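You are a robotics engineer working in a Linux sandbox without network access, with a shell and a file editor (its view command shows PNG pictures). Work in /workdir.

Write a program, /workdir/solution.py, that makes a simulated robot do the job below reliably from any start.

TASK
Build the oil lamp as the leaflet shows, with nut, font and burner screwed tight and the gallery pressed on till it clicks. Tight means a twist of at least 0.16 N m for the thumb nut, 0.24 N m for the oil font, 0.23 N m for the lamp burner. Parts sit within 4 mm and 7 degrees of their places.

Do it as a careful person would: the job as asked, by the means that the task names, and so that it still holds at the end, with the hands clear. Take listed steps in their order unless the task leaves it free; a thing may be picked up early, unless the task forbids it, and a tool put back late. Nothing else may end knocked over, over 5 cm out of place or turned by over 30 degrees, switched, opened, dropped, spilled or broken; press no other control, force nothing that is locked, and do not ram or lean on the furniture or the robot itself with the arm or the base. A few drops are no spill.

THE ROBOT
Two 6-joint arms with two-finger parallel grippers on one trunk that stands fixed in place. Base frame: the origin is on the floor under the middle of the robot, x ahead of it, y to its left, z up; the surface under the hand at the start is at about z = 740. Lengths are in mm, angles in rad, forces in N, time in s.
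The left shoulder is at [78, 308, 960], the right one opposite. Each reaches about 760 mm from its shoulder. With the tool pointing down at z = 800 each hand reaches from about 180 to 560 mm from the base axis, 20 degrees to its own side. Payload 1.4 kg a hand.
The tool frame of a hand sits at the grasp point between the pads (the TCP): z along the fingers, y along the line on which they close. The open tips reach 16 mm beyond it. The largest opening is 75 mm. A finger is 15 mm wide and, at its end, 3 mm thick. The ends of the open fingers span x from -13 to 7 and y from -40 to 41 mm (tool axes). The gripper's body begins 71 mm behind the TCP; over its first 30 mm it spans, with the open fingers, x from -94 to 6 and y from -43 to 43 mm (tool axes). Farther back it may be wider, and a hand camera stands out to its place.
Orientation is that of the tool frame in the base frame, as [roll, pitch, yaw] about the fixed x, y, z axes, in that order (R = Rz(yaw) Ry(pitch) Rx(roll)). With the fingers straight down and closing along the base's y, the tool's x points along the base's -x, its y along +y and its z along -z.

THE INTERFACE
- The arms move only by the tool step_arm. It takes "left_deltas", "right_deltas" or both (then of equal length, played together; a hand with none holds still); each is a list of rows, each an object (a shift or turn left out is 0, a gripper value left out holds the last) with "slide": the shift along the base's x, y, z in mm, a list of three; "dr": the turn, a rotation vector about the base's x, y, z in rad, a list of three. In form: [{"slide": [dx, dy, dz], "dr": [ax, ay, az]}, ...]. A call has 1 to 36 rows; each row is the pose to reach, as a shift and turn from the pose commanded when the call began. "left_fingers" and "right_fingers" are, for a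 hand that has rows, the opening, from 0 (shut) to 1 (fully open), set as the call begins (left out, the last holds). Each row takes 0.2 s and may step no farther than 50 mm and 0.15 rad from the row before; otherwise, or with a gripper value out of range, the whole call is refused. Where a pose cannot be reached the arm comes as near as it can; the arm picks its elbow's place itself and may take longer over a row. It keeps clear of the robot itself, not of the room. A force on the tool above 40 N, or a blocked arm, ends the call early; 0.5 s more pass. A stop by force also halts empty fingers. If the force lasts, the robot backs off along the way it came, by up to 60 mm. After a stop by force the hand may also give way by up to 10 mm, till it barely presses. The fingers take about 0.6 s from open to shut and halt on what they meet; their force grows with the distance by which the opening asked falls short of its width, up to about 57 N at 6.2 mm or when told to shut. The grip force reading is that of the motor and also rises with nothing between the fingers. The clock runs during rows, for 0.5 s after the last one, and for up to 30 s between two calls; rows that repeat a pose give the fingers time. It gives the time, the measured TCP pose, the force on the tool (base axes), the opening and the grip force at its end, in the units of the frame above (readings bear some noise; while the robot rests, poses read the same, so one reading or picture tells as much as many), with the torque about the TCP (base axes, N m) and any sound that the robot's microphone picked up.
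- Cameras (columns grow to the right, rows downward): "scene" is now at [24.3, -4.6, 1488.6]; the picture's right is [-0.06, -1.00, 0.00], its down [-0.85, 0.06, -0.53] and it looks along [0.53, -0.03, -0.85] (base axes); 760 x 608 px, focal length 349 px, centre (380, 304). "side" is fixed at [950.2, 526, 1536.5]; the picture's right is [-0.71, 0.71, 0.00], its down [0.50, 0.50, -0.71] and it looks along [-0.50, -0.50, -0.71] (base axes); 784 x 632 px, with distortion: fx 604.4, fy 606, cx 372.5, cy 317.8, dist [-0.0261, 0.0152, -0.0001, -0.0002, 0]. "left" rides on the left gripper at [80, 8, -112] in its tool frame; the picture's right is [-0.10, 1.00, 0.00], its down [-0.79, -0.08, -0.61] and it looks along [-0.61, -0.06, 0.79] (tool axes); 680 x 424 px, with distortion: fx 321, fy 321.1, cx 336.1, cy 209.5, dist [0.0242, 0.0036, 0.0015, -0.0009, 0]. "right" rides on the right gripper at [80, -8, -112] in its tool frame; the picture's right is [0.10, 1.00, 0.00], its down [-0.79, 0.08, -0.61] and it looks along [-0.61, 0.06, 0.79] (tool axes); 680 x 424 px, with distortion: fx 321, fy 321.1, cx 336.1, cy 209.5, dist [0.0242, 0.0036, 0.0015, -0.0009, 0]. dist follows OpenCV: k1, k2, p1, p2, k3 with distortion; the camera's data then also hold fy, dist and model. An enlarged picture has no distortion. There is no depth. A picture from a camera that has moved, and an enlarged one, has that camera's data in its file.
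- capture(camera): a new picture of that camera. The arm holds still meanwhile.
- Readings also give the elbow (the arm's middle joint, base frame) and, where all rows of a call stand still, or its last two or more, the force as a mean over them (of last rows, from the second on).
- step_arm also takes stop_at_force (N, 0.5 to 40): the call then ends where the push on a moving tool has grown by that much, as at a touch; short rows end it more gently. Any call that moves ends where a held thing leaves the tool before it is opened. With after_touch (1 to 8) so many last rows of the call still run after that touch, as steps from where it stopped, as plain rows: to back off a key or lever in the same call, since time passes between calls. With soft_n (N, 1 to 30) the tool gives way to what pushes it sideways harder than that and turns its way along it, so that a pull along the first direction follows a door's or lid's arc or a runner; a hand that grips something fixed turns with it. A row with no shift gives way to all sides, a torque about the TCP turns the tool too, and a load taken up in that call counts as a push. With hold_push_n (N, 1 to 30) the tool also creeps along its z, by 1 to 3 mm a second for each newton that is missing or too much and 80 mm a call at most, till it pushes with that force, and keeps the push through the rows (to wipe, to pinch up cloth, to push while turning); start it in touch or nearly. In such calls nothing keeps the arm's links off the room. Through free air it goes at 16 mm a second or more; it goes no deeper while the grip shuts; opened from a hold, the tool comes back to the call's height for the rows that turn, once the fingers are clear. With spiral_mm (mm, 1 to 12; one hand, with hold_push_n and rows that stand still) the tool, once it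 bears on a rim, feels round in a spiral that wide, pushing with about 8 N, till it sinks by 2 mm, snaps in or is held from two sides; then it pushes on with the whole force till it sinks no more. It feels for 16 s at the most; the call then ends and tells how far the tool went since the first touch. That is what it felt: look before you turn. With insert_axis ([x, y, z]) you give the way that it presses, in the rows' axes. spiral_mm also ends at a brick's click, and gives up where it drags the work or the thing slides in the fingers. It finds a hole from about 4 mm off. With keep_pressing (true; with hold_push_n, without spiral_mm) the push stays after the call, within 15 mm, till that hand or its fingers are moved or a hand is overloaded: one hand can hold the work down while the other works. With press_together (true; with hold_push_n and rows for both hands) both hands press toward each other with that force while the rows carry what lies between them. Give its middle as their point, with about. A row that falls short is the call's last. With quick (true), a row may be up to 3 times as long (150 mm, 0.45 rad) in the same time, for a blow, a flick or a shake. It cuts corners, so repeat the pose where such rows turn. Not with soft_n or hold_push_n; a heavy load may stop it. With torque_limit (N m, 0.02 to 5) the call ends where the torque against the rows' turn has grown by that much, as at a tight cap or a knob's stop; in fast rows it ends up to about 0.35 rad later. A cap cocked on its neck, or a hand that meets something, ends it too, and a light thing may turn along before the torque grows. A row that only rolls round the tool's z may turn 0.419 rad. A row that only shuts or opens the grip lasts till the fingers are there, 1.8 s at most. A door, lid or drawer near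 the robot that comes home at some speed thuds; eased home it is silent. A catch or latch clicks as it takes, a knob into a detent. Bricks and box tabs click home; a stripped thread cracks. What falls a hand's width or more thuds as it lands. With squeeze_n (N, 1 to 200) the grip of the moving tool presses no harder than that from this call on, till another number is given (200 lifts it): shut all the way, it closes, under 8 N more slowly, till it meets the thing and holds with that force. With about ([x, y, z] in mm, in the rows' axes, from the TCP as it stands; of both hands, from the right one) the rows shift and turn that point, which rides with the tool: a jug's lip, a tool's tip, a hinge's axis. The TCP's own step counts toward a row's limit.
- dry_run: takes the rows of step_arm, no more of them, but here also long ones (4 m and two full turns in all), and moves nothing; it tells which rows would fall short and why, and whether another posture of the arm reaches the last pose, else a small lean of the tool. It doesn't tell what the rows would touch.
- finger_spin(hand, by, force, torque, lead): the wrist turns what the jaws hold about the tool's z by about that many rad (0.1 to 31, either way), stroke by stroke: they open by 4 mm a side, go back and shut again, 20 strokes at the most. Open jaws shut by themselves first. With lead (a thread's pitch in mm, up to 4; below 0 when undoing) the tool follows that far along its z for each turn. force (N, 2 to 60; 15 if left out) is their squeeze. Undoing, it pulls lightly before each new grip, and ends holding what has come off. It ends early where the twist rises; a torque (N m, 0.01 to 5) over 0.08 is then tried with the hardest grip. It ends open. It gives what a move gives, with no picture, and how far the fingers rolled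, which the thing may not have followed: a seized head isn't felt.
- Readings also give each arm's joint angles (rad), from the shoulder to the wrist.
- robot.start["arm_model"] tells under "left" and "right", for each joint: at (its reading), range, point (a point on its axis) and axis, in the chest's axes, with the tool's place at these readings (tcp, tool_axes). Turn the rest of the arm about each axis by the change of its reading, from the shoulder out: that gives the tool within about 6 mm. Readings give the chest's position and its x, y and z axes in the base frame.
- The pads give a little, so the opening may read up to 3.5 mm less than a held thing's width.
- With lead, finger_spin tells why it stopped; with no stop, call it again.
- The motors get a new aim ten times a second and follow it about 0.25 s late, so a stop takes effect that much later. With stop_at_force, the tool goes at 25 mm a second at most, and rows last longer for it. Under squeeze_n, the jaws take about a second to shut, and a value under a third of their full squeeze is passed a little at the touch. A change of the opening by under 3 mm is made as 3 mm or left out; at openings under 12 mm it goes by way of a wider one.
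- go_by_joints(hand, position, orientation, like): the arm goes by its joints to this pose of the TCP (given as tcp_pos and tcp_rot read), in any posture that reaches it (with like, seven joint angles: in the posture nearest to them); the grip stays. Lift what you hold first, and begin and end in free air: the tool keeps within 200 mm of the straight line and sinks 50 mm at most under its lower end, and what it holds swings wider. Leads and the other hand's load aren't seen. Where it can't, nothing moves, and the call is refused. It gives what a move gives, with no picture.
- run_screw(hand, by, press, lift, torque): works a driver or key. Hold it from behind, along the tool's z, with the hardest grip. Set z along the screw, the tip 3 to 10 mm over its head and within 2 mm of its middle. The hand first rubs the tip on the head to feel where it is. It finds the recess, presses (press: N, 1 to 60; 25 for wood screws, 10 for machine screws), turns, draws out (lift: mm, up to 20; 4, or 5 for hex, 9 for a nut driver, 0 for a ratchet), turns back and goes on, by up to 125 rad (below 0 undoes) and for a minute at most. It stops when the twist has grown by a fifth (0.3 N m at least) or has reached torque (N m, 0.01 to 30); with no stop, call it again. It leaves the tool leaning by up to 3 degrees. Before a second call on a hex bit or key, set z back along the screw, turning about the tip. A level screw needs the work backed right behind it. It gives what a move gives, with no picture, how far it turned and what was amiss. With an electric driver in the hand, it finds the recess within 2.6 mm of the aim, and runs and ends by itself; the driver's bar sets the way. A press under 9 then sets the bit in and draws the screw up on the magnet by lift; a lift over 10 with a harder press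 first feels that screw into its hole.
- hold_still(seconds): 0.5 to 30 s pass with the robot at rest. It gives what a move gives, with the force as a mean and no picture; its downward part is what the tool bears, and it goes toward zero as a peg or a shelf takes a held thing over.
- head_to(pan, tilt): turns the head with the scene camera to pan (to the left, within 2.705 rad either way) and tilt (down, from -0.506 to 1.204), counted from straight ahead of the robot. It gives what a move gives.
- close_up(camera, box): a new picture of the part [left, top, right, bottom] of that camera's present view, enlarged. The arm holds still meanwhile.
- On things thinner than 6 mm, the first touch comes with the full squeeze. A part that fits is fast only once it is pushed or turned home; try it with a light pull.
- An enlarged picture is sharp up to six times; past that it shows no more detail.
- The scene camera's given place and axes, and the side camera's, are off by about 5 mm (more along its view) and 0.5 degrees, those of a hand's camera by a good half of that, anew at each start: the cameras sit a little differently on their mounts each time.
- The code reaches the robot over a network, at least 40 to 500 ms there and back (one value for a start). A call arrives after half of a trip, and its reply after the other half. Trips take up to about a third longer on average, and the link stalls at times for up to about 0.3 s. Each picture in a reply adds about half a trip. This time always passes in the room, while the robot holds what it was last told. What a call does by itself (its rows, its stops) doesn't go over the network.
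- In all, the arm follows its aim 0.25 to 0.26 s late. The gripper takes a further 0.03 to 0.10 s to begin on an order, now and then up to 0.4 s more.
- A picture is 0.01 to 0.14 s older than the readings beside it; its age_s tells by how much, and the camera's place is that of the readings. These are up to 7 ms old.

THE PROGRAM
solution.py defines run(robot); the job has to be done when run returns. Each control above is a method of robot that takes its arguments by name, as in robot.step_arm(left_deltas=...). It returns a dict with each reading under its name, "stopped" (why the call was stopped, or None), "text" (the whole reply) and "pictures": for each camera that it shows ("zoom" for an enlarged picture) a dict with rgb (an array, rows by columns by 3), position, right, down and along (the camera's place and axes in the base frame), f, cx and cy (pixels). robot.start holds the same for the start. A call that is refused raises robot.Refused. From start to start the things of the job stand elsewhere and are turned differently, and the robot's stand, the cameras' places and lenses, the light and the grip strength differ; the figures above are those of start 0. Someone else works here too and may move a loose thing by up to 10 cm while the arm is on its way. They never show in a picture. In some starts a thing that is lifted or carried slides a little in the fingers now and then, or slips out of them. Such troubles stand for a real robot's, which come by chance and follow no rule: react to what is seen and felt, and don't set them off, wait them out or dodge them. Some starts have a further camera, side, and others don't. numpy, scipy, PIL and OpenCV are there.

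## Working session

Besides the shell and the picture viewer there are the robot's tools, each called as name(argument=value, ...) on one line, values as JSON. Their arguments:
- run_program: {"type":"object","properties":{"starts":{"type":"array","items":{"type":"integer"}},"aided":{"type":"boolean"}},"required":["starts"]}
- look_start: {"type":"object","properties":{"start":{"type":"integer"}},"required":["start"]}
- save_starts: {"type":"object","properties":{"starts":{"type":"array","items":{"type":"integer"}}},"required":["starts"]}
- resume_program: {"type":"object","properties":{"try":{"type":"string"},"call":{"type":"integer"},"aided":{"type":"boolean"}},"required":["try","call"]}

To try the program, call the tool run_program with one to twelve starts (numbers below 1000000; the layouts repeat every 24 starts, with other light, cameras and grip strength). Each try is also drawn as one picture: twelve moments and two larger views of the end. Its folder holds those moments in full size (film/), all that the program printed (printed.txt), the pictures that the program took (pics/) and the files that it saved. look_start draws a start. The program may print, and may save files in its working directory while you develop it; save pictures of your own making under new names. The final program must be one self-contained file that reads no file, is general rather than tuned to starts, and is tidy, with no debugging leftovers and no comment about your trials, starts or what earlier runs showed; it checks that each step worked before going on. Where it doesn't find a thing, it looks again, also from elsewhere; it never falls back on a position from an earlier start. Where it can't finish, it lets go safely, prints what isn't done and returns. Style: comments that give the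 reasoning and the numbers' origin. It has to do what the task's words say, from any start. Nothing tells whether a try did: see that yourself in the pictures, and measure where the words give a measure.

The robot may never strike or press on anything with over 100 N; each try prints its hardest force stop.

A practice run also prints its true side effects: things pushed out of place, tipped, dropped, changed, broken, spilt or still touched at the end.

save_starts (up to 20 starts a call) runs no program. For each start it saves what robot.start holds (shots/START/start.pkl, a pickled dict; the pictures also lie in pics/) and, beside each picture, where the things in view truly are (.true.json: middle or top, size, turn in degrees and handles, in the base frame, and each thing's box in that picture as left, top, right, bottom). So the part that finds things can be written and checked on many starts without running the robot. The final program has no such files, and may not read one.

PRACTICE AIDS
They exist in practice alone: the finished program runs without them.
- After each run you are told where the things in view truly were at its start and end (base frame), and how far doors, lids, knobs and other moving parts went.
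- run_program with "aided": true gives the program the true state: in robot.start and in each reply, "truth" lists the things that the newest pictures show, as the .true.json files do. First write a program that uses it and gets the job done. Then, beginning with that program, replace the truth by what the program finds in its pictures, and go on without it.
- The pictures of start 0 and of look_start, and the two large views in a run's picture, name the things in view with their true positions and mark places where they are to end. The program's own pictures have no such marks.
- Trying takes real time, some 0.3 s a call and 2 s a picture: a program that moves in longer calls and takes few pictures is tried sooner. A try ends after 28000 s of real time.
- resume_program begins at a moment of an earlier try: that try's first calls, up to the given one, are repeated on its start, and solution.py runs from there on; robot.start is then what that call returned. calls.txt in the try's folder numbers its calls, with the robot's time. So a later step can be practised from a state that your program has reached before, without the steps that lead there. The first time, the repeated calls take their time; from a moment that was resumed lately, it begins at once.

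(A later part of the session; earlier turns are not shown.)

```bash
cd /workdir; sed -n 1,330p lamp.py
```

```text
"""Builds the oil lamp of the leaflet with the two-armed robot.

The arms are soft and their readings are off by degrees, while the parts fit to a millimetre or
two. So all is done by sight: the outline of each part is matched to the edges in the pictures,
and one Kalman filter keeps the poses of the things together with the errors of the arms and
cameras. One hand works, the other watches from the side.

The base is first set down midway before the robot, where both arms can reach the top of the
finished lamp. Then each part is fetched, put on, screwed or pressed, and checked. Whatever is
not where it should be is looked for again, and stood upright if it has fallen.

Units are mm, rad, N and N m; a pose is a 4 x 4 matrix.
"""
from collections import namedtuple
from functools import cached_property, partial

import cv2
import numpy as np
from scipy.sparse.csgraph import dijkstra
from scipy.spatial import ConvexHull
from scipy.spatial.distance import cdist
from scipy.spatial.transform import Rotation

DEG = np.pi / 180
TABLE = 740.0
SIDE = {'left': 1, 'right': -1}
OTHER = {'left': 'right', 'right': 'left'}
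EYE = np.eye(4)


class Trouble(Exception):
    """A step did not go as planned; the robot has to look again before it goes on."""


# ---------------------------------------------------------------------------- geometry

def rot(vector):
    return cv2.Rodrigues(np.array(vector, float))[0]


def rotvec(R):
    return Rotation.from_matrix(R).as_rotvec()


def axis_turn(k, angle):
    """The rotation about the k-th axis. Like most of what follows, it also takes arrays."""
    R = np.zeros(np.shape(angle) + (3, 3))
    i, j, c, s = (k + 1) % 3, (k + 2) % 3, np.cos(angle), np.sin(angle)
    R[..., k, k], R[..., i, i], R[..., j, j], R[..., i, j], R[..., j, i] = 1, c, c, -s, s
    return R


rx, ry, rz = [partial(axis_turn, k) for k in range(3)]


def pose(R, p=0):
    T = np.zeros(np.broadcast_shapes(R.shape[:-2], np.shape(p)[:-1]) + (4, 4))
    T[..., :3, :3], T[..., :3, 3], T[..., 3, 3] = R, p, 1
    return T


def shift(p):
    return pose(EYE[:3, :3], p)


def up(dz):
    return shift(np.multiply.outer(dz, EYE[2, :3]))


def spin(angle):
    return pose(rz(angle))


def inv(T):
    return pose(T[:3, :3].T, -T[:3, :3].T @ T[:3, 3])


def apply(T, points):
    return np.asarray(points) @ T[:3, :3].T + T[:3, 3]


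def norm(v):
    return np.linalg.norm(v, axis=-1)


def unit(v):
    return v / np.maximum(norm(v), 1e-9)[..., None]


def step_of(x):
    """The pose of a small step x = [turn, shift]."""
    return pose(rot(x[:3]), x[3:])


def nudge(T, x):
    """T turned about its own origin and shifted, both in the outer axes."""
    return pose(rot(x[:3]) @ T[:3, :3], T[:3, 3] + x[3:])


def difference(T, T0):
    """The nudge that takes T0 to T."""
    return np.r_[rotvec(T[:3, :3] @ T0[:3, :3].T), T[:3, 3] - T0[:3, 3]]


def twists(p, R=EYE[:3, :3]):
    """As columns, the spatial twists of turning about p and of shifting, along the axes R."""
    B = np.zeros((6, 6))
    B[:3, :3] = B[3:, 3:] = R
    B[3:, :3] = np.cross(p, R.T).T
    return B


def yaw_of(T):
    return np.arctan2(T[1, 0], T[0, 0])


def tilt_of(T):
    return np.arccos(np.clip(T[..., 2, 2], -1, 1))


def level(T):
    """T stood upright, with its turn about the vertical kept."""
    return pose(rz(np.arctan2(T[1, 0] - T[0, 1], T[0, 0] + T[1, 1])), T[:3, 3])


def wrap(angle):
    return (angle + np.pi) % (2 * np.pi) - np.pi


def joined(rows, last):
    """The rows with one more column."""
    shape = np.broadcast_shapes(np.shape(rows)[:-1], np.shape(last))
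    return np.concatenate([np.broadcast_to(rows, shape + np.shape(rows)[-1:]),
                           np.broadcast_to(last, shape)[..., None]], -1)


def grid(*values):
    """Each combination of the values, as a row."""
    return np.stack(np.meshgrid(*values, indexing='ij'), -1).reshape(-1, len(values))


# ---------------------------------------------------------------------------- the arms' build

# Link lengths and joint ranges as in robot.start['arm_model'], without its idle third joint.
UPPER_ARM, FOREARM, CRANK, WRIST_LINK = 264.0, np.hypot(245, 60), np.arctan2(60, 245), 74.0
WRIST = np.array([-44.0, 0, -166.3])
LOWEST = np.array([-2.58, -1.536, CRANK + 0.12, -1.536, -1.536, -2.059])
HIGHEST = np.array([2.58, 2.059, 3.054, 1.536, 1.536, 2.059])
# N m per rad, measured as the joints' lag behind their command under known loads.
STIFFNESS = np.array([80.0, 80, 80, 10, 10, 10])


def shoulder(hand):
    return np.array([60.0, 300 * SIDE[hand], 960])


def linkage(hand, q):
    """The tool's pose, and a point on each joint's axis with that axis."""
    pan, lift, elbow, pitch, yaw, roll = np.moveaxis(q, -1, 0)
    Z = rz(pan)
    p1 = shoulder(hand) + 20 * Z[..., 0]
    p2 = p1 + UPPER_ARM * (Z @ ry(lift))[..., 2]
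    p3 = p2 + FOREARM * (Z @ ry(lift + elbow - CRANK))[..., 2]
    R3 = Z @ ry(lift + elbow + pitch)
    p4 = p3 + WRIST_LINK * R3[..., 2]
    R = R3 @ rx(yaw) @ rz(roll)
    axes = np.stack([Z[..., 2], Z[..., 1], Z[..., 1], Z[..., 1], R3[..., 0], R[..., 2]], -2)
    return pose(R, p4 - R @ WRIST), np.stack([shoulder(hand) + 0 * p1, p1, p2, p3, p4, p4], -2), axes


def bends(joints, axes):
    """The corners of the arm: the forearm is cranked at the elbow, and a motor juts from the wrist."""
    run = joints[..., 3, :] - joints[..., 2, :]
    crank = np.sin(CRANK) * (np.sin(CRANK) * run + np.cos(CRANK) * np.cross(run, axes[..., 2, :]))
    corners = joints[..., [1, 2, 2, 3, 4, 4], :]
    corners[..., 2, :] += crank
    corners[..., 5, :] -= 75 * axes[..., 4, :]
    return corners


def forward(hand, q):
    return linkage(hand, q)[0]


def inverse(hand, T):
    """The joint angles of a tool pose, elbow up. If it is too far, the elbow is straight."""
    x, y, z = np.moveaxis(T[..., :3, 3] + T[..., :3, :3] @ WRIST - shoulder(hand), -1, 0)
    pan = np.arctan2(y, x)
    M = rz(-pan) @ T[..., :3, :3]
    pitch = np.arctan2(M[..., 0, 2], M[..., 2, 2]) % (2 * np.pi)
    out, high = np.hypot(x, y) - 20 - WRIST_LINK * np.sin(pitch), z - WRIST_LINK * np.cos(pitch)
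    c = np.clip((out ** 2 + high ** 2 - UPPER_ARM ** 2 - FOREARM ** 2) / (2 * UPPER_ARM * FOREARM), -1, 1)
    bend = np.arccos(c)
    lift = np.arctan2(out, high) - np.arctan2(FOREARM * np.sin(bend), UPPER_ARM + FOREARM * c)
    return np.stack([pan, lift, bend + CRANK, pitch - lift - bend - CRANK,
                     np.arcsin(np.clip(-M[..., 1, 2], -1, 1)), np.arctan2(M[..., 1, 0], M[..., 1, 1])], -1)


def in_range(q, margin=0.05):
    return ((q > LOWEST + margin) & (q < HIGHEST - margin)).all(-1)


def joint_torques(hand, q, force, point):
    """What a force on a point of the tool does to each joint."""
    T, P, A = linkage(hand, q)
    return np.cross(A, apply(T, point) - P) @ force / 1000


def weight_torques(T, P, A):
    """The same for the arm's own weight; rough masses do, as their effect is calibrated."""
    middles = np.vstack([P[0], (P[1:4] + P[2:5]) / 2, P[4], apply(T, [-30, 0, -110])])
    kg = np.array([0, 1.2, 0.9, 0.45, 0.4, 0.8])
    moments = np.array([kg[j:] @ (middles[j:] - P[j]) for j in range(6)])
    return (np.cross(moments, [0, 0, -9.81e-3]) * A).sum(1)


def heading(hand, point):
    d = point[..., :2] - shoulder(hand)[:2]
    return np.arctan2(d[..., 1], d[..., 0])


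def distance(hand, point):
    return norm(point[..., :2] - shoulder(hand)[:2])


def lean(azimuth, tilt):
    """The fingers pointing down, tilted toward an azimuth, and closing on a level line."""
    return rz(azimuth) @ ry(np.pi - tilt)


def azimuth_of(tool):
    return np.arctan2(-tool[..., 0, 1], tool[..., 1, 1])


# ---------------------------------------------------------------------------- shapes

class Turned:
    """A body of revolution. Its profile runs counter-clockwise in (r, z); a third number marks
    a corner that is rounded and shows no line."""

    def __init__(self, profile):
        self.p = np.array([v[:2] for v in profile], float)
        self.sharp = np.array([len(v) == 2 for v in profile])
        self.d = np.roll(self.p, -1, 0) - self.p
        self.n = unit(np.c_[self.d[:, 1], -self.d[:, 0]])
        self.corner_n = unit(self.n + np.roll(self.n, 1, 0))
        self.faces = np.flatnonzero(2 * self.p[:, 0] + self.d[:, 0] > 0)
        self.centre = np.array([0, 0, (self.p[:, 1].max() + self.p[:, 1].min()) / 2])
        self.reach = norm(self.p - self.centre[1:]).max()
        self.points = self.swing(self.p, np.arange(4)[:, None] * np.pi / 2).reshape(-1, 3)

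    @staticmethod
    def swing(flat, angle):
        """Profile points or normals, turned about the axis."""
        return np.stack(np.broadcast_arrays(flat[..., 0] * np.cos(angle), flat[..., 0] * np.sin(angle),
                                            flat[..., 1]), -1)

    def along(self, i, spacing):
        count = max(1, round(norm(self.d[i]) / spacing))
        return self.p[i] + (np.arange(count)[:, None] + 0.5) / count * self.d[i]

    def edges(self, eye, spacing):
        """Points of the lines that show from the eye, with their tangents and surface normals."""
        out = []
        rho, azimuth = np.hypot(eye[0], eye[1]), np.arctan2(eye[1], eye[0])
        for i, (r, z) in enumerate(self.p):
            if r > 0:
                count = max(12, int(2 * np.pi * r / spacing))
                a = (np.arange(count) + 0.5) * 2 * np.pi / count
                toward = np.c_[rho * np.cos(a) - r, np.full(count, eye[2] - z)]
                before, after = toward @ self.n[i - 1] > 0, toward @ self.n[i] > 0
                a = azimuth + a[before | after if self.sharp[i] else before != after]
                out.append((self.swing(self.p[i], a), self.swing(EYE[0, :2], a + np.pi / 2),
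                            self.swing(self.corner_n[i], a)))
            nr, nz = self.n[i]
            grazing = nr * r - nz * (eye[2] - z)
            if i in self.faces and abs(grazing) < abs(nr) * rho:
                points = self.along(i, spacing)
                for sign in (1, -1):
                    a = np.full(len(points), azimuth + sign * np.arccos(grazing / (nr * rho)))
                    out.append((self.swing(points, a), self.swing(unit(self.d[i]), a),
                                self.swing(self.n[i], a)))
        return [np.vstack(column) for column in zip(*out)]

    def hides(self, X, eye):
        """Which of the sight lines from the points X to the eye cut one of its cones."""
        D = eye - X
        p, d, n = self.p[self.faces], self.d[self.faces], self.n[self.faces]
        A, B, C = [(u[:, :2] * v[:, :2]).sum(1)[:, None] for u, v in ((D, D), (X, D), (X, X))]
        e, g, m = (n * p).sum(1) - n[:, 1] * X[:, 2:], -n[:, 1] * D[:, 2:], n[:, 0] ** 2
        a, b, c = m * A - g * g, m * B - e * g, m * C - e * e
        square = np.where(m < 1e-9, 0, b * b - a * c)
        hit = np.zeros(len(X), bool)
        for sign in (1, -1):
            t = (sign * np.sqrt(np.abs(square)) - b) / np.where(np.abs(a) < 1e-9, 1e-9, a)
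            r = np.sqrt(np.abs(A * t * t + 2 * B * t + C)) - p[:, 0]
            z = X[:, 2:] + t * D[:, 2:] - p[:, 1]
            share = (r * d[:, 0] + z * d[:, 1]) / (d * d).sum(1)
            hit |= ((square >= 0) & (t > 0) & (t < 1) & (share >= 0) & (share <= 1)
                    & (np.abs(r * n[:, 0] + z * n[:, 1]) < 0.05)).any(1)
        return hit

    def skin(self, spacing):
        """Points all over the surface, with their normals."""
        out = []
        for i in self.faces:
            for point in self.along(i, spacing):
                a = np.linspace(0, 2 * np.pi, max(4, int(2 * np.pi * point[0] / spacing)), False)
                out.append(np.c_[self.swing(point, a + i), self.swing(self.n[i], a + i)])
        return np.vstack(out)

    @cached_property
    def distances(self):
        """The distance to it over (r, z) in half millimetres; z begins 80 mm below its foot."""
        outside = np.ones((680, 300), np.uint8)
        cv2.fillPoly(outside, [np.round((self.p + [0, 80]) * 32).astype(np.int32)], 0, shift=4)
        return cv2.distanceTransform(outside, cv2.DIST_L2, cv2.DIST_MASK_PRECISE) / 2

    def gap(self, X):
        return self.distances[(2 * X[:, 2] + 160.5).clip(0, 679).astype(int),
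                              (2 * np.hypot(X[:, 0], X[:, 1]) + 0.5).clip(0, 299).astype(int)]


class Convex:
    """The convex body round some points."""

    def __init__(self, points):
        self.points = np.array(points, float)
        self.planes = ConvexHull(self.points).equations
        self.centre = (self.points.min(0) + self.points.max(0)) / 2
```

```bash
cd /workdir; ls; ls -la lamp.py solution.py dev/lamp_0*.py; free -m; nproc
```

```text
build.sh
dev
lamp.py
pics
runs
shots
solution.py
src
start0
-rw-r--r-- 1 agent agent 132924 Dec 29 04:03 dev/lamp_033.py
-rw-r--r-- 1 agent agent 135413 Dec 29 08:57 dev/lamp_036.py
-rw-r--r-- 1 agent agent 135598 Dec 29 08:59 lamp.py
-rw-r--r-- 1 agent agent 135413 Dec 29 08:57 solution.py
               total        used        free      shared  buff/cache   available
Mem:            3984         359        2784          13        1090        3625
Swap:              0           0           0
2
```

```bash
cd /workdir; diff solution.py lamp.py; wc -l lamp.py; ls runs | tail -30
```

```text
409c409
<     def __init__(self, pieces, colours, grips=(), seat=0.0, mouth=168.0, kg=0.0, squeeze=200,
---
>     def __init__(self, pieces, colours, grips=(), seat=0.0, mouth=168.0, kg=0.03, squeeze=200,
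464c464
<                  'brass', [Grip(7.5, 56, 10.5)], seat=20, squeeze=30),
---
>                  'brass', [Grip(7.5, 56, 10.5)], seat=20, kg=0.09, squeeze=30),
469c469
<                  'pale', [Grip(13, 40, 7)], seat=54, squeeze=30),
---
>                  'pale', [Grip(13, 40, 7)], seat=54, kg=0.05, squeeze=30),
475c475
<                 'brass', [Grip(10, 50, 10)], seat=128, squeeze=30),
---
>                 'brass', [Grip(10, 50, 10)], seat=128, kg=0.07, squeeze=30),
481c481
<                  'pale brass', [Grip(62, 27, 8), Grip(2.5, 34.6, 12.5)], seat=156, thread=4, twist=0.24, kg=0.3),
---
>                  'pale brass', [Grip(62, 27, 8), Grip(2.5, 34.6, 12.5)], seat=156, thread=4, twist=0.24, kg=0.18),
488c488
<                    seat=206, mouth=228, period=np.pi / 2),
---
>                    seat=206, mouth=228, kg=0.08, period=np.pi / 2),
494c494
<                  'pale', [Grip(16, 18.2, 9)], seat=234, mouth=259.5, squeeze=8, reversible=True),
---
>                  'pale', [Grip(16, 18.2, 9)], seat=234, mouth=259.5, kg=0.005, squeeze=8, reversible=True),
499c499,500
<                      'pale blue', [Grip(25, 18.2, 9), Grip(18, 14, 10.5)], seat=245, mouth=259.5, squeeze=15),
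---
>                      'pale blue', [Grip(25, 18.2, 9), Grip(18, 14, 10.5)], seat=245, mouth=259.5, kg=0.01,
>                      squeeze=15),
505c506
<                   'pale', [Grip(69, 58.2, 9)] + wall_grips(6, 3.2, 9, 55.6), seat=224, mouth=231.7),
---
>                   'pale', [Grip(69, 58.2, 9)] + wall_grips(6, 3.2, 9, 55.6), seat=224, mouth=231.7, kg=0.15),
2444,2445c2445,2447
<         Two readings must be 40 % over the twist that is asked; if the fingers slip, the mean of
<         five must reach it. A push of 4 N catches the thread and keeps the base from turning."""
---
>         Two readings must be 40 % over the twist that is asked, or one by 0.25 N m, three times the
>         friction's waver; if the fingers slip, the mean of five must reach it. A push of 4 N catches
>         the thread and keeps the base from turning."""
2463c2465
<             tight = (len(twists) > 1 and min(twists[-2:]) > 1.4 * part.twist
---
>             tight = (len(twists) > 1 and min(twists[-2:]) > 1.4 * part.twist or self.twist() > part.twist + 0.25
2641 lamp.py
032_start13
032_start14
032_start15
032_start16
032_start17
032_start18
033_start19
033_start20
033_start21
033_start22
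033_start23
033_start40
033_start72
035_start19
035_start20
035_start21
035_start22
035_start23
036_start73
036_start74
036_start75
036_start76
036_start77
036_start79
036_start80
036_start81
036_start82
036_start83
036_start92
036_start93
```

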